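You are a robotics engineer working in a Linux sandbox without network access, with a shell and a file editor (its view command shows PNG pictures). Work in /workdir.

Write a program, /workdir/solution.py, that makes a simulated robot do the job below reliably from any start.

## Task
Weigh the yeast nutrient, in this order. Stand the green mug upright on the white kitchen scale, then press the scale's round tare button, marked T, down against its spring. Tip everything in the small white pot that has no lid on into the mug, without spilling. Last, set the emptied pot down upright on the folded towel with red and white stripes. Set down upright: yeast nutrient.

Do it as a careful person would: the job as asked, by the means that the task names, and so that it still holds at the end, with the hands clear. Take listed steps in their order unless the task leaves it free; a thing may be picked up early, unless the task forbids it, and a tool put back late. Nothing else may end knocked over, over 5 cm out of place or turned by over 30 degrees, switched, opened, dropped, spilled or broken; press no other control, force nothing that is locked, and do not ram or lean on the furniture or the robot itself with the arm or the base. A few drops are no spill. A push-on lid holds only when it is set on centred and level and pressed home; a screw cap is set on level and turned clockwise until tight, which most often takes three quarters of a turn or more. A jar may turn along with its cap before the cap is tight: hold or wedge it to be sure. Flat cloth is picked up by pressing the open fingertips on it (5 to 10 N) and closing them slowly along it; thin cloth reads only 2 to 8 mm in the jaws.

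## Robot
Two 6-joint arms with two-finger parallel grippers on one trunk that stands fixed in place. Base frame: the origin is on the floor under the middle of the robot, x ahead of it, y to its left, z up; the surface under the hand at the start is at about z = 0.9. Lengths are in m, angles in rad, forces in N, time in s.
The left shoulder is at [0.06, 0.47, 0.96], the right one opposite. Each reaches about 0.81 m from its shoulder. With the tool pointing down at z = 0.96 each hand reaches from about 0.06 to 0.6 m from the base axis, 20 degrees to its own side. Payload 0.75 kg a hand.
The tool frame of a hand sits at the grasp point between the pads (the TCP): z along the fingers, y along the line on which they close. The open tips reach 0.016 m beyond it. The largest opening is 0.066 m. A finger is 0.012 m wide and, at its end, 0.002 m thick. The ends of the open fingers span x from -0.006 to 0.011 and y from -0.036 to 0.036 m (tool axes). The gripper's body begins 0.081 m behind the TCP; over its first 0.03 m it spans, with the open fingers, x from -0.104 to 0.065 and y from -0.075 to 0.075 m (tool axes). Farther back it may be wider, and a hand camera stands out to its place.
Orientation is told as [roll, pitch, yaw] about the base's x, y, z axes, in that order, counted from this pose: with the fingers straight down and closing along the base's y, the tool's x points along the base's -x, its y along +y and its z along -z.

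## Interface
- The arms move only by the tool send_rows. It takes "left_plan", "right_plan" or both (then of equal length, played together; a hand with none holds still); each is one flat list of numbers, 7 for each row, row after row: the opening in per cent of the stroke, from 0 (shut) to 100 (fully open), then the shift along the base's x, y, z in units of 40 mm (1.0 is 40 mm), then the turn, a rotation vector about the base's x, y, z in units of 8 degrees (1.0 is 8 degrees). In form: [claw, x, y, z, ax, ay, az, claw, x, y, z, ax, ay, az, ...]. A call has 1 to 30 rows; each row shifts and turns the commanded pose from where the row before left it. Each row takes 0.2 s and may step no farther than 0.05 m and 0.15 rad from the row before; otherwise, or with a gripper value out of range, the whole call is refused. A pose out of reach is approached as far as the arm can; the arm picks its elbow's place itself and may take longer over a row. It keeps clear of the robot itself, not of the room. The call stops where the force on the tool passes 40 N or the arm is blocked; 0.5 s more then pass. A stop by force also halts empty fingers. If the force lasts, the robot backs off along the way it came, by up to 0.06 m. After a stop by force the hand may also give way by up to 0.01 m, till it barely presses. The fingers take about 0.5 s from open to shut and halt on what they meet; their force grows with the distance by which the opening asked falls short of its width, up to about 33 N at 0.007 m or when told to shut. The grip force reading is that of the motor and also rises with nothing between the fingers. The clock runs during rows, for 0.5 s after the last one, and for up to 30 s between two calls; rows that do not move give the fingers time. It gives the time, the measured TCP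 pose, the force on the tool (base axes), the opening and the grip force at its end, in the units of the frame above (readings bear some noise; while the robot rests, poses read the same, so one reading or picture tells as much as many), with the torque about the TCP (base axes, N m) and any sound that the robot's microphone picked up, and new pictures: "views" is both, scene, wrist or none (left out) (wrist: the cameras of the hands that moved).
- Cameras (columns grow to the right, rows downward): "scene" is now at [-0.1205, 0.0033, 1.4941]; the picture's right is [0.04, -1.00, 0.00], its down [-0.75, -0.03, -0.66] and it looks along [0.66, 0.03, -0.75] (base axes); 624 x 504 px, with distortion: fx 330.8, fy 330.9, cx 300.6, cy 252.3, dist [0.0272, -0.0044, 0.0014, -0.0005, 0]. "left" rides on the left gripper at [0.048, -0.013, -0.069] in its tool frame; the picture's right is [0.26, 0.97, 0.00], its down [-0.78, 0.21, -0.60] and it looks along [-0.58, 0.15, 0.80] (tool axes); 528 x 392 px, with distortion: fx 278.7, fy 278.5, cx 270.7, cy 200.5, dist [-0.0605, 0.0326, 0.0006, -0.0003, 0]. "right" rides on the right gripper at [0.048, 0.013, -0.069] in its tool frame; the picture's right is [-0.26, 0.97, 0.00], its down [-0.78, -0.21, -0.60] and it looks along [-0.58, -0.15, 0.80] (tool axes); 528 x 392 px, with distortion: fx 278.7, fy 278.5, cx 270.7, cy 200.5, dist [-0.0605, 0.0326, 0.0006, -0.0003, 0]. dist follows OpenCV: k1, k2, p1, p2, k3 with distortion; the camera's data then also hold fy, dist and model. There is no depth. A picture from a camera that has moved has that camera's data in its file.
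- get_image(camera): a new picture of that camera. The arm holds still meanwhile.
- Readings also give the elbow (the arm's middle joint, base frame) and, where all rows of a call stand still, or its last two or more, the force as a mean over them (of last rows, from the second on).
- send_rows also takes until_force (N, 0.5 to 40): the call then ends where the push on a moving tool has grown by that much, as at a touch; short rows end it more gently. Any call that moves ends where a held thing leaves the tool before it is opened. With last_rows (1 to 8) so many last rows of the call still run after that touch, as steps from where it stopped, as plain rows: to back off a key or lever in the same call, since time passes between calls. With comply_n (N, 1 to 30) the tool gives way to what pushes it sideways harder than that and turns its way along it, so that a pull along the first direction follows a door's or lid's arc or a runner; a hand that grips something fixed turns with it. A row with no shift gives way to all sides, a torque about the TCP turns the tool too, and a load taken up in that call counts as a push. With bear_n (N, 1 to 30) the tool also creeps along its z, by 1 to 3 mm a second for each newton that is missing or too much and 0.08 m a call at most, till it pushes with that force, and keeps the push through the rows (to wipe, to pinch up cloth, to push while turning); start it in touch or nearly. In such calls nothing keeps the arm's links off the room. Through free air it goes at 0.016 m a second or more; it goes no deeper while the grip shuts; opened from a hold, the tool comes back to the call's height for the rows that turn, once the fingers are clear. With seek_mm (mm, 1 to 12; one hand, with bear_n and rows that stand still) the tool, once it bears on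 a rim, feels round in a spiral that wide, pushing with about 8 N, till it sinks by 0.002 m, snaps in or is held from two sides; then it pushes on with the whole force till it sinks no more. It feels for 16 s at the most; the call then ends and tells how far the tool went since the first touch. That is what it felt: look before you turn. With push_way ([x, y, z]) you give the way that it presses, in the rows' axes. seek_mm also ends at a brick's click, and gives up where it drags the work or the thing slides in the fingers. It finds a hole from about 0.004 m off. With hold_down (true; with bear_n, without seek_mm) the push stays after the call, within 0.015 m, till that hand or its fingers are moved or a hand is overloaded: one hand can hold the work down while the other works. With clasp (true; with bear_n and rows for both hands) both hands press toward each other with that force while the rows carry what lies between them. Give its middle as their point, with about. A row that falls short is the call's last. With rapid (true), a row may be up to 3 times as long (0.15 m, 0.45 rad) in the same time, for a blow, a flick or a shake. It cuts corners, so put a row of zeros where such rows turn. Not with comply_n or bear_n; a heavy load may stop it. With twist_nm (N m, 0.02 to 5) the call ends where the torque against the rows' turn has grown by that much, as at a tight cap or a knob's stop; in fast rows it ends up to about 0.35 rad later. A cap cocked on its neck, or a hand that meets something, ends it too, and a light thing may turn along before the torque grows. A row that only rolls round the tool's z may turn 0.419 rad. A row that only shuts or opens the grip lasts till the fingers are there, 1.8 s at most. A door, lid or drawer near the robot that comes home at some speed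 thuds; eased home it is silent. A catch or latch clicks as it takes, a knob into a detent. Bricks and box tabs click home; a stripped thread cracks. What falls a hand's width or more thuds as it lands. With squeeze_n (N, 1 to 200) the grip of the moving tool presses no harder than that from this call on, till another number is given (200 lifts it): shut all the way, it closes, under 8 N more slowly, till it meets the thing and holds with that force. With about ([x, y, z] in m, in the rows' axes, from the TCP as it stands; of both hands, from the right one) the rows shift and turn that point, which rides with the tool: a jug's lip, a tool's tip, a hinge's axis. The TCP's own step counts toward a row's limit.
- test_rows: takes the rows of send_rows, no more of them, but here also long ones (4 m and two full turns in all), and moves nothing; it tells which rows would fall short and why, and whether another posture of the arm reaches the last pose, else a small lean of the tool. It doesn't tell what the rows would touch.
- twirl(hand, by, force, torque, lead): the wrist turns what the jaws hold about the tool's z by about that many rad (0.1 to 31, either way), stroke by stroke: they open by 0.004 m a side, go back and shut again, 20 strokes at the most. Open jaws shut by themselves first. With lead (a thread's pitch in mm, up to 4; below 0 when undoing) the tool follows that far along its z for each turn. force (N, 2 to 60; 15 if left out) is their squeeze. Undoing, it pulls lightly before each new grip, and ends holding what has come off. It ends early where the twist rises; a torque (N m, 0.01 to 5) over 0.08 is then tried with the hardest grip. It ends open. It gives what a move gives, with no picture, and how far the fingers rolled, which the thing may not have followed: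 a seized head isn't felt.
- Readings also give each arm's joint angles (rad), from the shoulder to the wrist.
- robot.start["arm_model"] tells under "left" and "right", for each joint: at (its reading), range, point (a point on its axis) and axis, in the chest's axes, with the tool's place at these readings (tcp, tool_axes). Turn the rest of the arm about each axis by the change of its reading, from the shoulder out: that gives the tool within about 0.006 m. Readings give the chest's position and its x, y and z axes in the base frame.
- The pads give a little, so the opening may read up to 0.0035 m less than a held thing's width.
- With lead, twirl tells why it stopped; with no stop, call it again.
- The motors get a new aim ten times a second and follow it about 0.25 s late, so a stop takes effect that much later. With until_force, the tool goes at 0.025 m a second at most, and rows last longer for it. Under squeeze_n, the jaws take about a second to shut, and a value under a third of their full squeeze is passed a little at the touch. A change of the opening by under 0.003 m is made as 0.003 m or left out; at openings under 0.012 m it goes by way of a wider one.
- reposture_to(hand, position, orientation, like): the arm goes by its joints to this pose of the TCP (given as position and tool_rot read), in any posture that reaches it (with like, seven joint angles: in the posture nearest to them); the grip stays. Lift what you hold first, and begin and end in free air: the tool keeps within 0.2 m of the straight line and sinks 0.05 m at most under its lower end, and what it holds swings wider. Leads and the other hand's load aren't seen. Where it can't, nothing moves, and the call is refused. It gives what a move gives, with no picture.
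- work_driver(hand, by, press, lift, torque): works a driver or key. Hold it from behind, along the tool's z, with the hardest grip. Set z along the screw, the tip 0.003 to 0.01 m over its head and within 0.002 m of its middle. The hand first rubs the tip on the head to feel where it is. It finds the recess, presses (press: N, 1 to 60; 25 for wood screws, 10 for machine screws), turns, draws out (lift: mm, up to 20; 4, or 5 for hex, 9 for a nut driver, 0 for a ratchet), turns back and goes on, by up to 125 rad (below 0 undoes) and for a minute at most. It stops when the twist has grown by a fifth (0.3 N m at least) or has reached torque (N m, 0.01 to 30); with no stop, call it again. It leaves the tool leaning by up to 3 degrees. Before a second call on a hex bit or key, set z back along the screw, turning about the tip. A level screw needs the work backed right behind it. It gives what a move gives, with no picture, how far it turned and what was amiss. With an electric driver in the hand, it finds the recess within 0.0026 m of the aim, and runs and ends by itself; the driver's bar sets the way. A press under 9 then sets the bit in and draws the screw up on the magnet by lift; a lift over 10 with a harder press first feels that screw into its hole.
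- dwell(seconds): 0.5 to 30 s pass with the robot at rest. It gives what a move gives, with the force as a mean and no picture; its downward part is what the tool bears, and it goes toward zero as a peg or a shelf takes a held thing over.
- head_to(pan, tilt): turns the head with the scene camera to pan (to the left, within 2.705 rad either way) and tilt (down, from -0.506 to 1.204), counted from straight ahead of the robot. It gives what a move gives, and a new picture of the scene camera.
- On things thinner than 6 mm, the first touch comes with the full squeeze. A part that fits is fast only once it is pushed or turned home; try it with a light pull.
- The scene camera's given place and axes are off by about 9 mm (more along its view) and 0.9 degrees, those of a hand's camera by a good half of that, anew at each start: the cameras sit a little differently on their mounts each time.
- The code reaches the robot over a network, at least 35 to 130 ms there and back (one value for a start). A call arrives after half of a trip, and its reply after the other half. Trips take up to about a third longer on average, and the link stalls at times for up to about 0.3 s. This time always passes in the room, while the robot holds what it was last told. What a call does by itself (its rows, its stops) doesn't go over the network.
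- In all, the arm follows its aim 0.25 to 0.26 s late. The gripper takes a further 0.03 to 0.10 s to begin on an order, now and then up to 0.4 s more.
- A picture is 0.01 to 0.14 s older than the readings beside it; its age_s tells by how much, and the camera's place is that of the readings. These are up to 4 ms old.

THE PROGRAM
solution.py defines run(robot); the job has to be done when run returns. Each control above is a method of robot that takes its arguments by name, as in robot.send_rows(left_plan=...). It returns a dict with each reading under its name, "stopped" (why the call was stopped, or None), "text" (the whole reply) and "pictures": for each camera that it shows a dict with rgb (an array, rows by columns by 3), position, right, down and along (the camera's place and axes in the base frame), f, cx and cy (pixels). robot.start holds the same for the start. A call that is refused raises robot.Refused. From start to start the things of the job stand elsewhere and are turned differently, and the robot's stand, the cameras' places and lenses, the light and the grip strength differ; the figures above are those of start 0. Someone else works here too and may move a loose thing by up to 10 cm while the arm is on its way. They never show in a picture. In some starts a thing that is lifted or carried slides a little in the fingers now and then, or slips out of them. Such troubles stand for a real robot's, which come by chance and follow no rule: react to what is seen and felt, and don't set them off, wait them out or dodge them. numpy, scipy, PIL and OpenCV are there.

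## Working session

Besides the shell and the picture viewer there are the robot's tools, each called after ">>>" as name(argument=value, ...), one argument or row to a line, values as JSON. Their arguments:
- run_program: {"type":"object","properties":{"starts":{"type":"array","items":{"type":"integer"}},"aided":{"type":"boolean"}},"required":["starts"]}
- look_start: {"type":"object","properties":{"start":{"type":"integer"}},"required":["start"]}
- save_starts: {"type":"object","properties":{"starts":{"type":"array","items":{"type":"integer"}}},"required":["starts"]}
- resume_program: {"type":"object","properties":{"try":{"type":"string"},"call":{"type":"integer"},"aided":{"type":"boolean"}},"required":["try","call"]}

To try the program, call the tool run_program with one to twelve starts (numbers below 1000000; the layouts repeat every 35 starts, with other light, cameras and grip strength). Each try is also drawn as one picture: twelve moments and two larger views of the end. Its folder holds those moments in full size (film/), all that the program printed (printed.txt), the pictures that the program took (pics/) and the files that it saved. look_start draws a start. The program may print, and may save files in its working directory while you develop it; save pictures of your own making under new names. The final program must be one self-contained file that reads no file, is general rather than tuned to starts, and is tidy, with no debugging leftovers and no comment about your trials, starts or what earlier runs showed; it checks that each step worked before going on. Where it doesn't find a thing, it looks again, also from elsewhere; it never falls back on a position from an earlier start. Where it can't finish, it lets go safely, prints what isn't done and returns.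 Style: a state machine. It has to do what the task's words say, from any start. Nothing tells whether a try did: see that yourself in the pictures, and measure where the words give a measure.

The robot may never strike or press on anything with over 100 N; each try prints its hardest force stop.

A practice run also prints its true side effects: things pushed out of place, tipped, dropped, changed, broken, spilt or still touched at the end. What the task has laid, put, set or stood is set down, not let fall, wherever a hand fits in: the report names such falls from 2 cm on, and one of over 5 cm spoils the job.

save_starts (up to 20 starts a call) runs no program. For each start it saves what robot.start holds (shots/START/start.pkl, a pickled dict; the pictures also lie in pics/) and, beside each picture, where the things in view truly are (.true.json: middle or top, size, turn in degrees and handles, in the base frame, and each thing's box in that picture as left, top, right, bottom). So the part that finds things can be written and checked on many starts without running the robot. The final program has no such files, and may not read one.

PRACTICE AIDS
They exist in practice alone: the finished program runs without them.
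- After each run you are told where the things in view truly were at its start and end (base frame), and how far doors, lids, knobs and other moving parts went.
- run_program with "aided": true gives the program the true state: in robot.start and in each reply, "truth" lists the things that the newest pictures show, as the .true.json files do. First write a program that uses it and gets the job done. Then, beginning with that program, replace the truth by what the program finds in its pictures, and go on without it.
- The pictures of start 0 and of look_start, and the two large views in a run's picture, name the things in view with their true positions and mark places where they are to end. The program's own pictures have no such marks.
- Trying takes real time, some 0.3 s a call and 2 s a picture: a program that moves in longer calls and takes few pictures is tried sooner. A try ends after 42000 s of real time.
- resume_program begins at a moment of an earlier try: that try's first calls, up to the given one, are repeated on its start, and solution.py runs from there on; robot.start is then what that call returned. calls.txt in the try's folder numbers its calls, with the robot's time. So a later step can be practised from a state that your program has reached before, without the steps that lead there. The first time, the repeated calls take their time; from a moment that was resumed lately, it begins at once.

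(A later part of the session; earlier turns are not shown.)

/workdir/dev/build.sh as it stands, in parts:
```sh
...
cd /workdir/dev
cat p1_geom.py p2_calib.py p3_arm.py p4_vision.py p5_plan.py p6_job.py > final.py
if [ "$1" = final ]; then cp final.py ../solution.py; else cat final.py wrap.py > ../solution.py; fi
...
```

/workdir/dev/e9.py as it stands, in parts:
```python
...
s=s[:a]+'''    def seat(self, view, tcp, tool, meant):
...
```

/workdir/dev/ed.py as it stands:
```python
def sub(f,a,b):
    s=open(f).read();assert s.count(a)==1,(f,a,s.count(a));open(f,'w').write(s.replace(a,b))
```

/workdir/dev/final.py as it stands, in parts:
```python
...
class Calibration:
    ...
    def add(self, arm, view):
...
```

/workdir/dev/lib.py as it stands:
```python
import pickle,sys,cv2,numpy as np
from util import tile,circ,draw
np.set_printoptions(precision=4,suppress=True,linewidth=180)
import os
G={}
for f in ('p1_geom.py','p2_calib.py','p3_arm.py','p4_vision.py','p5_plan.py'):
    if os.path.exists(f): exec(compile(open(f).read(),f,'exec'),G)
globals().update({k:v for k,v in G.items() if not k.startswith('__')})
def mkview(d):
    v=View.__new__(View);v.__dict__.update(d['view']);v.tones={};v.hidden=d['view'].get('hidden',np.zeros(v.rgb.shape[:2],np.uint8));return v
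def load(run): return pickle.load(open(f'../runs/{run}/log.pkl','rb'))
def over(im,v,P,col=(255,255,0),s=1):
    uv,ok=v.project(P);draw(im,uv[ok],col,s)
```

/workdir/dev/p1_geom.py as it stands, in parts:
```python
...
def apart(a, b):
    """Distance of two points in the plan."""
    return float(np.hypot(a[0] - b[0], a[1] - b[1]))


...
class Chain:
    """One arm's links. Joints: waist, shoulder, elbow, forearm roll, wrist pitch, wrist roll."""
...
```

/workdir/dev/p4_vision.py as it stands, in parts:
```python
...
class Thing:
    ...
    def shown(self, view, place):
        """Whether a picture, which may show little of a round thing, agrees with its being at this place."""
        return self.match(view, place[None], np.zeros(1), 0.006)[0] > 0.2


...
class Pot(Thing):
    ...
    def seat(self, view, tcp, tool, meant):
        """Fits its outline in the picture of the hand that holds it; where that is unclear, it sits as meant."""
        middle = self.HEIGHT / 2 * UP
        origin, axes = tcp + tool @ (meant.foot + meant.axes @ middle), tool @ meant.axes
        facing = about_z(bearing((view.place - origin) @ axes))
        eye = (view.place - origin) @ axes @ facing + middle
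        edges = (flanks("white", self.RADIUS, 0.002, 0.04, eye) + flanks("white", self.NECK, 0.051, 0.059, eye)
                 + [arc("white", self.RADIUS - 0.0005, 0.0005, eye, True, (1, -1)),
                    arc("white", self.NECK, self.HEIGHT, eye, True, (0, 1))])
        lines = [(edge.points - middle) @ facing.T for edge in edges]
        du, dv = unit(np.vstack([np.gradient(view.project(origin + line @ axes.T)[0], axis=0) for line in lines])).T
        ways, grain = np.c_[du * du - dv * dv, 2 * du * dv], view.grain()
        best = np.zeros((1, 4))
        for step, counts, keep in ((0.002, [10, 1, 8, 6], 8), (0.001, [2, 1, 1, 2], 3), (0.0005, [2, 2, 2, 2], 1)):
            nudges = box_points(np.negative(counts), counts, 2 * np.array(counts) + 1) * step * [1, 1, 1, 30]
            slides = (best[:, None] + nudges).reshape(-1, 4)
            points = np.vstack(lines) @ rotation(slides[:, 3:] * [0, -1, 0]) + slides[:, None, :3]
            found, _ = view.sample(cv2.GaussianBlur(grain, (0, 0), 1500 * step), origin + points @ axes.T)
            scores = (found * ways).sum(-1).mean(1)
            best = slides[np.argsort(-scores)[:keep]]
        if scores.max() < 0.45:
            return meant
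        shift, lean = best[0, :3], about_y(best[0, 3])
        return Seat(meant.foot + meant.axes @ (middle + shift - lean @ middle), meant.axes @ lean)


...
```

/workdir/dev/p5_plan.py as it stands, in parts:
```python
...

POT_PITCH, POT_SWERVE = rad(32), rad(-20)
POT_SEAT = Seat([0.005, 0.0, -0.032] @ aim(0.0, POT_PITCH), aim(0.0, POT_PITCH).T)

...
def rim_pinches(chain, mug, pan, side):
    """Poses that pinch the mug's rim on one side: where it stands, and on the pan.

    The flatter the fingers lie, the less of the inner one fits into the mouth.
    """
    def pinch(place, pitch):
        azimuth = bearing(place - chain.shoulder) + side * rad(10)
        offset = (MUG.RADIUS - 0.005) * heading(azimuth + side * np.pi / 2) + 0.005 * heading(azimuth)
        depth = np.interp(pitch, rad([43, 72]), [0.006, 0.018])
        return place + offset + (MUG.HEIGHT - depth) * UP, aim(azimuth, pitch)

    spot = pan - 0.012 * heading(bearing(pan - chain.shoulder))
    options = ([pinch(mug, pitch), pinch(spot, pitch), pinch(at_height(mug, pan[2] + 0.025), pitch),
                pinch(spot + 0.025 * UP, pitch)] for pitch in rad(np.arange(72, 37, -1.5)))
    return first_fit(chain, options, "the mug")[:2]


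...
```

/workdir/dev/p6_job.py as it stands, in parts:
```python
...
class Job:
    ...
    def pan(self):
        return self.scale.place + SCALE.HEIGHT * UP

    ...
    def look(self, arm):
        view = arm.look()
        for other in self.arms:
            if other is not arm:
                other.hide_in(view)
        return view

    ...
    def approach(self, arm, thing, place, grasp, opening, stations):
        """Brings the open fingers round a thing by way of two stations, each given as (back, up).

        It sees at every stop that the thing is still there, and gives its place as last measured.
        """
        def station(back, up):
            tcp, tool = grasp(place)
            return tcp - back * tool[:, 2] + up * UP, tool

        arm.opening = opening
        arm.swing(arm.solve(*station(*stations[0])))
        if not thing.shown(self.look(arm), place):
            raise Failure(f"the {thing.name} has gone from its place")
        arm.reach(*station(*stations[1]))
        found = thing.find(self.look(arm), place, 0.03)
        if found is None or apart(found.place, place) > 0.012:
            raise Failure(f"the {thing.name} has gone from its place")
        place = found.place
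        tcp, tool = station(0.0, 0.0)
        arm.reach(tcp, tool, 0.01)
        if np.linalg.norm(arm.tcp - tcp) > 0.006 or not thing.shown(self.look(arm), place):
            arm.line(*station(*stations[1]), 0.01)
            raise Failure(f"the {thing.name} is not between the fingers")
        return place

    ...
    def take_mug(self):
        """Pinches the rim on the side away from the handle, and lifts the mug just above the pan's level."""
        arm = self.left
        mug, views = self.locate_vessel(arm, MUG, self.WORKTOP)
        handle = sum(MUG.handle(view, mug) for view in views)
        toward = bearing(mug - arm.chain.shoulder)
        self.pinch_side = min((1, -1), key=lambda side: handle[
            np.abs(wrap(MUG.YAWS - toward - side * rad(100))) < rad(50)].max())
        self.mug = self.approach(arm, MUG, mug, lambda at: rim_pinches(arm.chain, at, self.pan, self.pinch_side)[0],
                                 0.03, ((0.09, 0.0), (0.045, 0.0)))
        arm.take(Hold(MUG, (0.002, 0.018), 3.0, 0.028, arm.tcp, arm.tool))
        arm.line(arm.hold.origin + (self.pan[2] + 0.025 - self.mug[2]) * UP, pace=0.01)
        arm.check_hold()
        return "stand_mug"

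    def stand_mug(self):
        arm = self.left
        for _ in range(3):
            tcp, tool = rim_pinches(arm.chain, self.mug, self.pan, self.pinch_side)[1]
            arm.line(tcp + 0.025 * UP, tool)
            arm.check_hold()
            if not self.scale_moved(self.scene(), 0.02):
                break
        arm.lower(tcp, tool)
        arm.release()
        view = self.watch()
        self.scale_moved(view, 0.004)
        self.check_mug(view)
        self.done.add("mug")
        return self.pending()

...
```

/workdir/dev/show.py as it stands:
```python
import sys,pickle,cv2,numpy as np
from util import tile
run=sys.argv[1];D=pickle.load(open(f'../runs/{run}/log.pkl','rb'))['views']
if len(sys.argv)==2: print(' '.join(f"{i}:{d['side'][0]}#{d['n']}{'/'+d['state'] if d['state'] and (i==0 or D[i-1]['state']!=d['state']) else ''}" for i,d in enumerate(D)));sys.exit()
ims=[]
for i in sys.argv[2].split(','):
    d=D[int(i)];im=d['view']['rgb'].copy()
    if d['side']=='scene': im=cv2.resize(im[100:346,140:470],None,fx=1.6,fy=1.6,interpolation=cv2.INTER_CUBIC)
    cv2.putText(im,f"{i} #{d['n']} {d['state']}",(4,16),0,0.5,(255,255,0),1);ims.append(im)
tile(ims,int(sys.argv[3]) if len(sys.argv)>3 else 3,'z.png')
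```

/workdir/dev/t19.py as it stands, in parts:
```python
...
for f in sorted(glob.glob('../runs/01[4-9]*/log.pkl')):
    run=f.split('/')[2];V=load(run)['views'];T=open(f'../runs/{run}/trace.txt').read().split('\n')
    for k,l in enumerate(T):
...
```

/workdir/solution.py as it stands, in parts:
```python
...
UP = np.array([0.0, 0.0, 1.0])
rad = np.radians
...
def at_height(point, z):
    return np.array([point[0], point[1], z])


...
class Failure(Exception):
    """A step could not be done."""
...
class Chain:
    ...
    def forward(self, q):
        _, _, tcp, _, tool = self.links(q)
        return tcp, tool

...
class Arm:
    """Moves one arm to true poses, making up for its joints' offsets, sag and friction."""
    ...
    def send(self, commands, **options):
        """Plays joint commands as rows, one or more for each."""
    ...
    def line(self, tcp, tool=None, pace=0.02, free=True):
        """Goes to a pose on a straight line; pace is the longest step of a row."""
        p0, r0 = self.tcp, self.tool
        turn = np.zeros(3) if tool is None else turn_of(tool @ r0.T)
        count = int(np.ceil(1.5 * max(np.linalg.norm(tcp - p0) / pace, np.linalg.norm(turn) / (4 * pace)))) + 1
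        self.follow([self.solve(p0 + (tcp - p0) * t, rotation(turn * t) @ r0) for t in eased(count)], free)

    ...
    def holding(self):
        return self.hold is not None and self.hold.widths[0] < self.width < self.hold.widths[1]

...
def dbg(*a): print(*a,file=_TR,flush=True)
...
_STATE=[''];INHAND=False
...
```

>>> run_program(
  starts=[33,39],
  aided=true,
)

```text
start 33: the program ran to its end; ended at 340 s after 155 calls; force stops 0; side effects: none; picture: runs/016_start33/film.png
truly, at the start (base frame, m): mug middle [0.393, 0.32, 0.947], turned -155.0 degrees; kitchen scale pan top [0.448, 0.1, 0.918], turned -90.0 degrees; kitchen scale tare button middle [0.344, 0.045, 0.919], slid to -0.0 (shut 0.0, open 0.002); yeast nutrient pot middle [0.362, -0.137, 0.93], turned -174.0 degrees; folded tea towel middle [0.529, -0.108, 0.908], turned 68.0 degrees; tea towel middle [0.45, 0.532, 0.903], its own corners [[0.275, 0.634, 0.901], [0.278, 0.629, 0.903], [0.284, 0.631, 0.904], [0.289, 0.631, 0.906]], 26% lying open; induction plate heat dial middle [0.619, -0.45, 0.937], turned to 210.0 degrees (shut 210.0, open 0.0); measuring jug middle [0.7, 0.415, 0.972], turned -90.0 degrees
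truly, at the end (base frame, m): mug middle [0.429, 0.093, 0.965], turned -170.0 degrees; kitchen scale pan top [0.448, 0.1, 0.918], turned -90.0 degrees; kitchen scale tare button middle [0.344, 0.045, 0.919], slid to -0.0 (shut 0.0, open 0.002); yeast nutrient pot middle [0.53, -0.12, 0.947], turned 176.0 degrees; folded tea towel middle [0.529, -0.108, 0.908], turned 68.0 degrees; tea towel middle [0.45, 0.532, 0.903], its own corners [[0.275, 0.634, 0.901], [0.278, 0.629, 0.903], [0.284, 0.631, 0.904], [0.289, 0.631, 0.906]], 26% lying open; induction plate heat dial middle [0.619, -0.45, 0.937], turned to 210.0 degrees (shut 210.0, open 0.0); measuring jug middle [0.7, 0.415, 0.972], turned -90.0 degrees
truly, parts that move: kitchen scale tare button slides from 0 (shut) to 2 (open) mm: -0 at the start, -0 to 2 on the way, -0 at the end; induction plate heat dial turns from 210 (shut) to 0 (open) degrees: 210 at the start, 210 to 210 on the way, 210 at the end; kettle switch turns from 0 (shut) to 14 (open) degrees: 0 at the start, 0 to 0 on the way, 0 at the end; kettle lid turns from 0 (shut) to 82 (open) degrees: -0 at the start, -0 to -0 on the way, -0 at the end; narrow top drawer slides from 0 (shut) to 420 (open) mm: 0 at the start, 0 to 0 on the way, 0 at the end; narrow middle drawer slides from 0 (shut) to 420 (open) mm: 0 at the start, 0 to 0 on the way, 0 at the end
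Done.

start 39: the program ran to its end; ended at 333 s after 152 calls; force stops 0; side effects: none; picture: runs/016_start39/film.png
truly, at the start (base frame, m): mug middle [0.44, 0.21, 0.947], turned -157.0 degrees; kitchen scale pan top [0.448, 0.05, 0.918], turned -90.0 degrees; kitchen scale tare button middle [0.344, -0.005, 0.919], slid to -0.0 (shut 0.0, open 0.002); yeast nutrient pot middle [0.283, -0.111, 0.93], turned 84.0 degrees; folded tea towel middle [0.474, -0.287, 0.908], turned 86.0 degrees; tea towel middle [0.45, 0.482, 0.903], its own corners [[0.275, 0.584, 0.901], [0.278, 0.579, 0.903], [0.284, 0.581, 0.904], [0.289, 0.581, 0.906]], 26% lying open; induction plate heat dial middle [0.619, -0.5, 0.937], turned to 210.0 degrees (shut 210.0, open 0.0)
truly, at the end (base frame, m): mug middle [0.428, 0.046, 0.965], turned -166.0 degrees; kitchen scale pan top [0.448, 0.05, 0.918], turned -90.0 degrees; kitchen scale tare button middle [0.344, -0.005, 0.919], slid to -0.0 (shut 0.0, open 0.002); yeast nutrient pot middle [0.474, -0.282, 0.947], turned 50.0 degrees; folded tea towel middle [0.475, -0.286, 0.908], turned 86.0 degrees; tea towel middle [0.45, 0.482, 0.903], its own corners [[0.275, 0.584, 0.901], [0.278, 0.579, 0.903], [0.284, 0.581, 0.904], [0.289, 0.581, 0.906]], 26% lying open; induction plate heat dial middle [0.619, -0.5, 0.937], turned to 210.0 degrees (shut 210.0, open 0.0); measuring jug middle [0.7, 0.365, 0.972], turned -90.0 degrees
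truly, parts that move: kitchen scale tare button slides from 0 (shut) to 2 (open) mm: -0 at the start, -0 to 2 on the way, -0 at the end; induction plate heat dial turns from 210 (shut) to 0 (open) degrees: 210 at the start, 210 to 210 on the way, 210 at the end; kettle switch turns from 0 (shut) to 14 (open) degrees: 0 at the start, 0 to 0 on the way, 0 at the end; kettle lid turns from 0 (shut) to 82 (open) degrees: -0 at the start, -0 to -0 on the way, -0 at the end; narrow top drawer slides from 0 (shut) to 420 (open) mm: 0 at the start, 0 to 0 on the way, 0 at the end; narrow middle drawer slides from 0 (shut) to 420 (open) mm: 0 at the start, 0 to 0 on the way, 0 at the end
Done.
```

```bash
cd /workdir/dev; cat > t20.py <<'E'
from lib import *
import re
rows=[]
for run in('016_start33','016_start39'):
    D=load(run);t=re.findall(r'TILT \d+ (\S+)',open(f'../runs/{run}/trace.txt').read());ims=[]
    for k,i in enumerate(D['ink'][:11]):
        im=cv2.resize((255-255*i[::-1,::-1]).astype(np.uint8),None,fx=1.3,fy=1.3);im=np.dstack([np.pad(im,((18,2),(2,2)),constant_values=200)]*3).copy();cv2.putText(im,(['tare']+t+['','',''])[k],(2,14),0,0.5,(255,0,0),1);ims.append(im)
    a=np.hstack(ims);b=cv2.resize(D['views'][-1]['view']['rgb'],None,fx=1.3,fy=1.3)
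    rows+=[a]
    rows.append(np.pad(b,((0,0),(0,a.shape[1]-b.shape[1]),(0,0))))
cv2.imwrite('z.png',np.vstack(rows)[...,::-1])
E
python3 t20.py
```

```text
(no output)
```

View /workdir/dev/z.png

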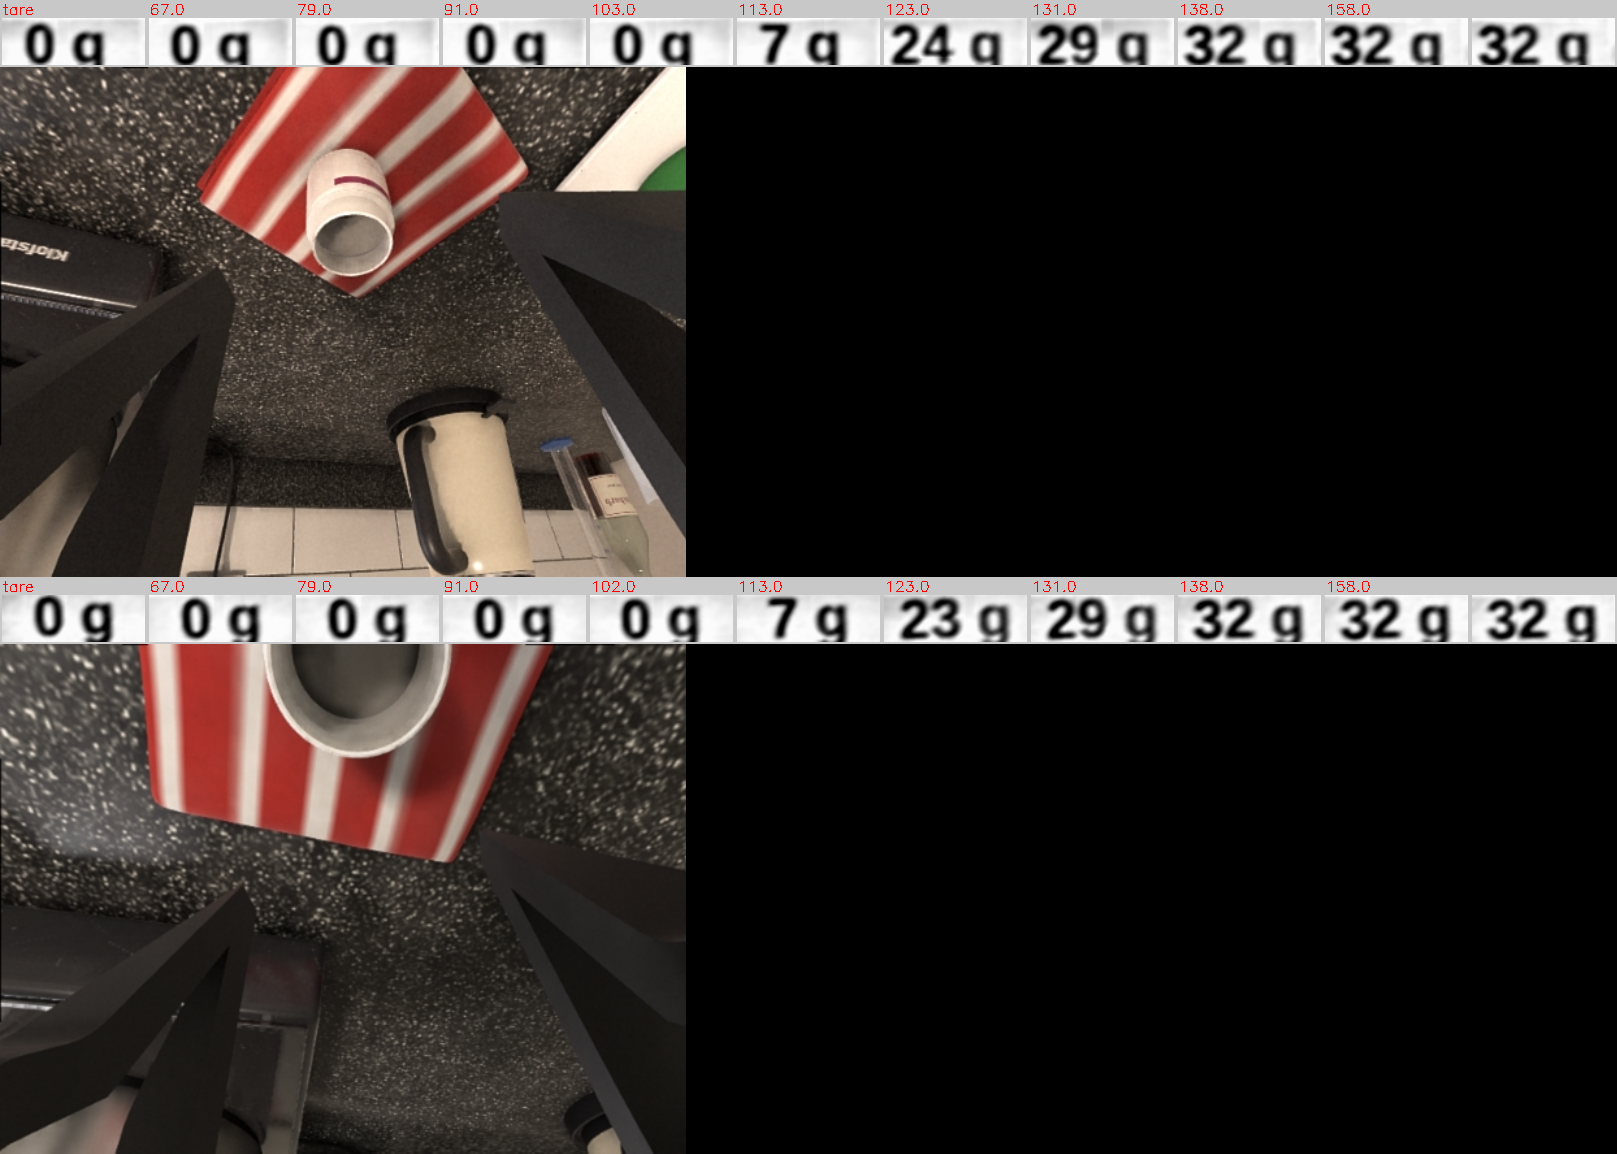

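```bash
cd /workdir/dev; cat > movers.py <<'E'
from lib import *
import glob
for f in sorted(sum([glob.glob(f'../runs/{p}*/log.pkl') for p in sys.argv[1:]],[])):
    run=f.split('/')[2];D=load(run);last={};st={v['n']:v['state'] for v in D['views']};R={}
    ch={s:Chain(s,D['start']) for s in('left','right')};held=set()
    for r in D['log']:
        R.update(r)
        for s,n in(('left','mug'),('right','yeast nutrient pot')):
            if R.get(s+'_grip_force',0)>8 and R[s+'_grip_width']>0.002: held.add(n)
        if not(r['call']=='get_image' or r['args'].get('views')): continue
        for t in r.get('truth') or []:
            n=t.get('name');p=np.array(t.get('centre') or t.get('top') or [0,0,0])
            if n in last and n not in held and apart(p,last[n][0])>0.008:
                d=lambda Q,p:min(np.linalg.norm(np.array(Q[s+'_position'])-p) for s in ch)
                print(run,n,f"#{last[n][1]['n']}-{r['n']}",st.get(r['n']),((p-last[n][0])[:2]*1000).round(),f"hand {d(last[n][1],last[n][0]):.3f}->{d(R,last[n][0]):.3f}")
            last[n]=p,dict(R)
E
python3 movers.py 010 011 012 013 014 015 016
```

```text
010_start12 mug #81-86 take_mug [-6.  6.] hand 0.058->0.450
010_start12 mug #97-101 take_mug [-10.   0.] hand 0.051->0.172
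010_start12 mug #105-110 take_mug [ 19. -13.] hand 0.083->0.061
010_start12 mug #110-114 take_mug [-18.   0.] hand 0.070->0.180
010_start12 mug #124-128 take_mug [-2.  8.] hand 0.064->0.169
010_start12 mug #137-142 take_mug [-5.  7.] hand 0.061->0.436
012_start3 mug #34-36 take_mug [-78.   1.] hand 0.167->0.129
012_start4 mug #35-37 take_mug [-95.  25.] hand 0.126->0.085
014_start17 mug #34-36 take_mug [56. 56.] hand 0.137->0.126
015_start27 mug #36-38 take_mug [86. 37.] hand 0.123->0.087
015_start29 mug #33-35 take_mug [-95.  -7.] hand 0.139->0.123
015_start31 mug #33-35 take_mug [ 20. -62.] hand 0.132->0.118
```

```bash
cd /workdir/dev; for r in 015_start24 015_start31 014_start7; do grep "== take_mug" -A40 ../runs/$r/trace.txt | grep -v "find\|shown" | sed -n '1,/== tare/p' | cut -c1-135 | tail -n 19; done; python3 show.py 015_start24
```

```text
== take_mug #31 t=88.5
  #37 t=98.7 l line [0.483  0.1877 1.0209] err [0.3 0.4 1. ] rot 0.2 F [2.7, -1.8, 7.0] w 0.0299 q [ 0.55  0.19  1.54  0.12  0.92 -0.18
  #39 t=102.3 l line [0.4999 0.1738 0.9813] err [-0.6  0.6 -1. ] rot 0.3 F [-13.4, 8.7, -2.0] w 0.0299 q [ 0.56  0.29  1.54  0.13  0.82
    hold l #41 w 0.0068 gf 20.7
  #42 t=108.1 l line [0.5002 0.1739 1.0234] err [0.7 0.5 1.3] rot 0.0 F [-2.2, 0.7, -13.2] w 0.0036 q [ 0.56  0.26  1.43  0.11  0.94 -0
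    hold l #42 w 0.0036 gf 20.8
== stand_mug #42 t=108.1
  #43 t=112.5 l line [ 0.4162 -0.0168  1.0243] err [-1.2 -0.8 -1.3] rot 0.2 F [-18.1, 21.9, -10.8] w 0.0036 q [ 0.91  0.55  0.98  0.11 
    hold l #43 w 0.0036 gf 21.2
  #45 t=114.6 l line [ 0.4162 -0.0168  1.0143] err [-1.2 -0.5  9.6] rot 1.0 F [16.9, -23.7, 8.1] w 0.0036 q [ 0.91  0.53  1.01  0.12  1
  #46 t=116.1 l line [ 0.4162 -0.0168  1.0143] err [-1.3 -1.9  8.2] rot 1.2 F [-5.1, 3.8, 7.7] w 0.0036 q [ 0.91  0.53  1.01  0.11  1.0
  #47 t=117.5 l line [ 0.4162 -0.0168  1.0143] err [-1.3 -1.9  7.6] rot 1.1 F [-7.6, 6.4, 4.9] w 0.0036 q [ 0.91  0.54  1.01  0.11  1.0
  #48 t=119.2 l line [ 0.4162 -0.0168  1.0143] err [-0.4 -3.1  6.8] rot 1.2 F [2.4, -7.9, 14.2] w 0.0036 q [ 0.91  0.54  1.    0.11  1.
    hold l #48 w 0.0036 gf 21.3
  #49 t=121.3 l line [ 0.4162 -0.0168  1.0083] err [ 0.1 -3.5 12.6] rot 1.6 F [-0.7, -3.9, 17.2] w 0.0036 q [ 0.91  0.54  1.01  0.11  1
  #52 t=127.7 l line [0.3994 0.0074 1.0766] err [  1.8   2.8 -10.4] rot 0.0 F [1.3, -3.6, -5.9] w 0.0277 q [ 0.9   0.42  1.04  0.11  1.
== tare #54 t=131.6
  #43 t=111.6 l line [0.54   0.2058 1.0198] err [-0.2  0.2  0.2] rot 0.1 F [-12.4, 8.2, -1.1] w 0.03 q [ 0.56  0.2   1.66 -0.29  0.5   
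  #45 t=115.0 l line [0.5713 0.1932 0.9888] err [ 0.4 -0.4  0.8] rot 0.2 F [-13.0, 8.3, -0.1] w 0.03 q [ 0.55  0.34  1.56 -0.3   0.46  
    hold l #47 w 0.0084 gf 21.3
  #48 t=120.7 l line [0.5717 0.1928 1.0326] err [ 1.7 -0.2 -3. ] rot 0.0 F [3.0, -1.8, -12.2] w 0.0058 q [ 0.55  0.31  1.47 -0.25  0.58
    hold l #48 w 0.0058 gf 20.9
== stand_mug #48 t=120.7
  #49 t=124.5 l line [0.5655 0.0307 1.0318] err [-1.1  0.3 -1. ] rot 0.2 F [-19.9, 19.8, -7.8] w 0.0058 q [ 0.76  0.64  0.93 -0.2   0.7
    hold l #49 w 0.0058 gf 21.0
  #51 t=126.3 l line [0.5655 0.0307 1.0218] err [ 0.1  0.3 -2.4] rot 0.4 F [-7.8, 7.5, -2.2] w 0.0058 q [ 0.76  0.65  0.95 -0.2   0.76 
    hold l #51 w 0.0058 gf 20.8
  #52 t=127.9 l line [0.5655 0.0307 1.0158] err [ 1.  -1.   4.6] rot 0.4 F [20.1, -20.1, 0.6] w 0.0058 q [ 0.76  0.65  0.95 -0.2   0.75
    hold l #52 w 0.0058 gf 21.2
  #53 t=129.7 l line [0.5655 0.0307 1.0118] err [0.7 0.3 2.2] rot 0.3 F [22.8, -22.3, 1.5] w 0.0058 q [ 0.76  0.64  0.98 -0.2   0.73  0
    hold l #53 w 0.0058 gf 21.0
  #54 t=131.3 l line [0.5655 0.0307 1.0078] err [3.  0.9 5.3] rot 1.1 F [7.4, -3.4, 8.0] w 0.0056 q [ 0.76  0.64  0.99 -0.22  0.7   0.2
    hold l #54 w 0.0056 gf 21.1
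  #55 t=133.1 l line [0.5655 0.0307 1.0038] err [3.3 1.1 9.1] rot 1.1 F [5.2, -2.9, 8.9] w 0.0054 q [ 0.76  0.64  0.99 -0.21  0.7   0.2
  #58 t=138.9 l line [0.529  0.0579 1.0586] err [ 0.3 -0.4  0.7] rot 0.0 F [17.8, -16.2, 2.9] w 0.0284 q [ 0.77  0.43  1.19 -0.22  0.71
== tare #60 t=142.3
== take_mug #30 t=86.9
  #36 t=96.0 l line [0.3781 0.2445 1.0198] err [ 0.5 -1.1  2.6] rot 0.5 F [2.1, -0.8, 7.3] w 0.03 q [ 0.6  -0.09  1.84  0.07  1.06 -0.1
  #38 t=99.5 l line [0.3892 0.2354 0.977 ] err [0.3 0.7 0.2] rot 0.5 F [2.8, -1.3, 7.2] w 0.03 q [ 0.6  -0.    1.89  0.07  0.93 -0.13]
    hold l #41 w 0.0056 gf 20.3
  #42 t=106.0 l line [0.3895 0.2361 1.0132] err [0.4 0.1 1.6] rot 0.0 F [-1.2, -0.6, -13.0] w 0.0056 q [ 0.6  -0.04  1.8   0.08  1.05 -
    hold l #43 w 0.0056 gf 20.0
== stand_mug #43 t=106.9
  #44 t=110.6 l line [0.417 0.085 1.013] err [-0.2  0.4  0.9] rot 0.2 F [-14.3, 16.7, -8.3] w 0.0052 q [ 0.81  0.37  1.25  0.07  1.19 -
    hold l #45 w 0.0052 gf 20.5
  #47 t=113.4 l line [0.417 0.085 1.01 ] err [ 0.3 -2.3  3.5] rot 0.8 F [5.8, -5.5, 9.4] w 0.0052 q [ 0.81  0.37  1.26  0.08  1.18 -0.1
  #48 t=114.9 l line [0.417 0.085 1.01 ] err [-1.3 -0.2  2.6] rot 0.3 F [-9.3, 7.9, -0.3] w 0.0053 q [ 0.81  0.37  1.26  0.07  1.19 -0.
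  #49 t=116.3 l line [0.417 0.085 1.01 ] err [-0.7 -0.5  1.8] rot 0.1 F [-3.6, 2.3, 6.2] w 0.0052 q [ 0.81  0.37  1.26  0.07  1.19 -0.1
    hold l #49 w 0.0052 gf 19.6
  #50 t=118.2 l line [0.417 0.085 1.004] err [ 2.  -2.5  7.4] rot 1.1 F [7.1, -9.3, 18.4] w 0.0052 q [ 0.81  0.37  1.26  0.08  1.16 -0.
  #53 t=124.2 l line [0.4072 0.1007 1.0722] err [ 1.3  1.4 -3.4] rot 0.0 F [-2.0, 0.1, -9.1] w 0.0282 q [ 0.8   0.3   1.18  0.07  1.32 
== tare #55 t=128.2
0:l#3/calibrate 1:l#5 2:l#8 3:l#10 4:l#12 5:r#15 6:r#17 7:r#20 8:r#22 9:r#24 10:s#26/survey 11:l#28 12:s#31 13:s#32/take_mug 14:l#34 15:l#36 16:l#38 17:l#40 18:s#44/stand_mug 19:l#54 20:s#55/tare 21:r#57 22:l#58 23:r#61 24:r#63 25:l#69 26:s#72/take_pot 27:s#73 28:r#75 29:r#77 30:r#79 31:r#81 32:l#86/pour 33:r#87 34:l#89 35:r#90 36:l#95 37:l#98 38:r#103/stand_pot 39:s#106 40:s#117/review 41:r#119 42:l#123
```

```bash
cd /workdir/dev; cat > e10.py <<'E'
from ed import sub
f='p5_plan.py'
sub(f,"POT_PITCH, POT_SWERVE = rad(32), rad(-20)\n","MUG_LIFT, POT_PITCH, POT_SWERVE = 0.03, rad(32), rad(-20)\n")
sub(f,"pinch(at_height(mug, pan[2] + 0.025), pitch),\n                pinch(spot + 0.025 * UP, pitch)]","pinch(at_height(mug, pan[2] + MUG_LIFT), pitch),\n                pinch(spot + MUG_LIFT * UP, pitch)]")
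f='p6_job.py'
sub(f,"(self.pan[2] + 0.025 - self.mug[2])","(self.pan[2] + MUG_LIFT - self.mug[2])")
sub(f,"""            tcp, tool = rim_pinches(arm.chain, self.mug, self.pan, self.pinch_side)[1]
            arm.line(tcp + 0.025 * UP, tool)""","""            tcp, tool = rim_pinches(arm.chain, self.mug, self.pan, self.pinch_side)[1]
            arm.line(tcp + MUG_LIFT * UP, tool)""")
sub(f,"if not thing.shown(self.look(arm), place):","if thing.shown(self.look(arm), place) < 0.22:")
sub(f,"> 0.006 or not thing.shown(self.look(arm), place):","> 0.006 or thing.shown(self.look(arm), place) < 0.12:")
f='p4_vision.py'
sub(f,'"""Whether a picture, which may show little of a round thing, agrees with its being at this place."""','"""How well a picture, which may show little of a round thing, agrees with its being at this place."""')
sub(f,"np.zeros(1), 0.006)[0] > 0.2","np.zeros(1), 0.006)[0]")
sub(f,"[10, 1, 8, 6]","[10, 1, 12, 6]")
E
python3 e10.py; ./build.sh; cat > inject.py <<'E'

# ---- injected troubles, chosen by the start's camera noise
import hashlib as _h
_f4=Arm.follow;_DONE=[]
def _drop(arm,wide):
    o=arm.opening;arm.opening=wide;arm.send(4*[arm.command]);arm.robot.dwell(seconds=1.0);arm.opening=o;arm.send(6*[arm.command]);dbg('   INJECTED drop, width now',arm.width);_DONE.append(1)
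def _follow4(self,postures,*a,**k):
    mode=MODES[int(round(self.robot.start['pictures']['scene']['f']*100))%len(MODES)] if isinstance(MODES,list) else MODES(self.robot.start)
    st=_STATE[0]
    if _DONE or not self.holding() or not self.load: return _f4(self,postures,*a,**k)
    if mode=='mug_lift' and st=='take_mug': _f4(self,postures);return _drop(self,0.03)
    if mode.startswith('mug_at') and st=='stand_mug':
        d=np.array([apart(self.chain.forward(q)[0],self.chain.forward(postures[-1])[0]) for q in postures]);i=int(np.abs(d-float(mode[6:])).argmin())+1
        _f4(self,postures[:i]);_drop(self,0.03);raise Failure('injected: the held thing left the tool')
    if mode=='pot_lift' and st=='take_pot': _f4(self,postures);return _drop(self,0.066)
    if mode=='pot_towel' and st=='stand_pot' and self.chain.forward(postures[-1])[0][2]<0.99: _f4(self,postures);_drop(self,0.066);self.opening=0.066;self.send(3*[self.command]);raise Failure('injected: the held thing left the tool')
    if mode=='stop_before_pour' and st=='pour' and len(postures)==88: _DONE.append(1);raise Failure('injected: stop')
    if mode=='stop_mid_pour' and st=='pour' and len(postures)==88: _f4(self,postures[:54]);_DONE.append(1);raise Failure('injected: stop')
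    if mode=='stop_mug' and st=='stand_mug': _f4(self,postures);_DONE.append(1);raise Failure('injected: stop')
    return _f4(self,postures,*a,**k)
Arm.follow=_follow4
E
python3 - <<'E'
import pickle
M={0:'mug_lift',1:'mug_at0.085',2:'mug_at0.05',3:'pot_lift',5:'pot_towel',6:'stop_before_pour',8:'stop_mid_pour',9:'stop_mug'}
T={round(float(pickle.load(open(f'../shots/{s}/start.pkl','rb'))['pictures']['scene']['f']),2):m for s,m in M.items()}
print(T)
open('../solution.py','a').write(open('inject.py').read()+f"_T={T}\nMODES=lambda s:_T[min(_T,key=lambda f:abs(f-s['pictures']['scene']['f']))]\n")
E
```

```text
1267 final.py
{330.8: 'mug_lift', 253.8: 'mug_at0.085', 241.5: 'mug_at0.05', 299.7: 'pot_lift', 243.3: 'pot_towel', 312.5: 'stop_before_pour', 239.8: 'stop_mid_pour', 243.5: 'stop_mug'}
```

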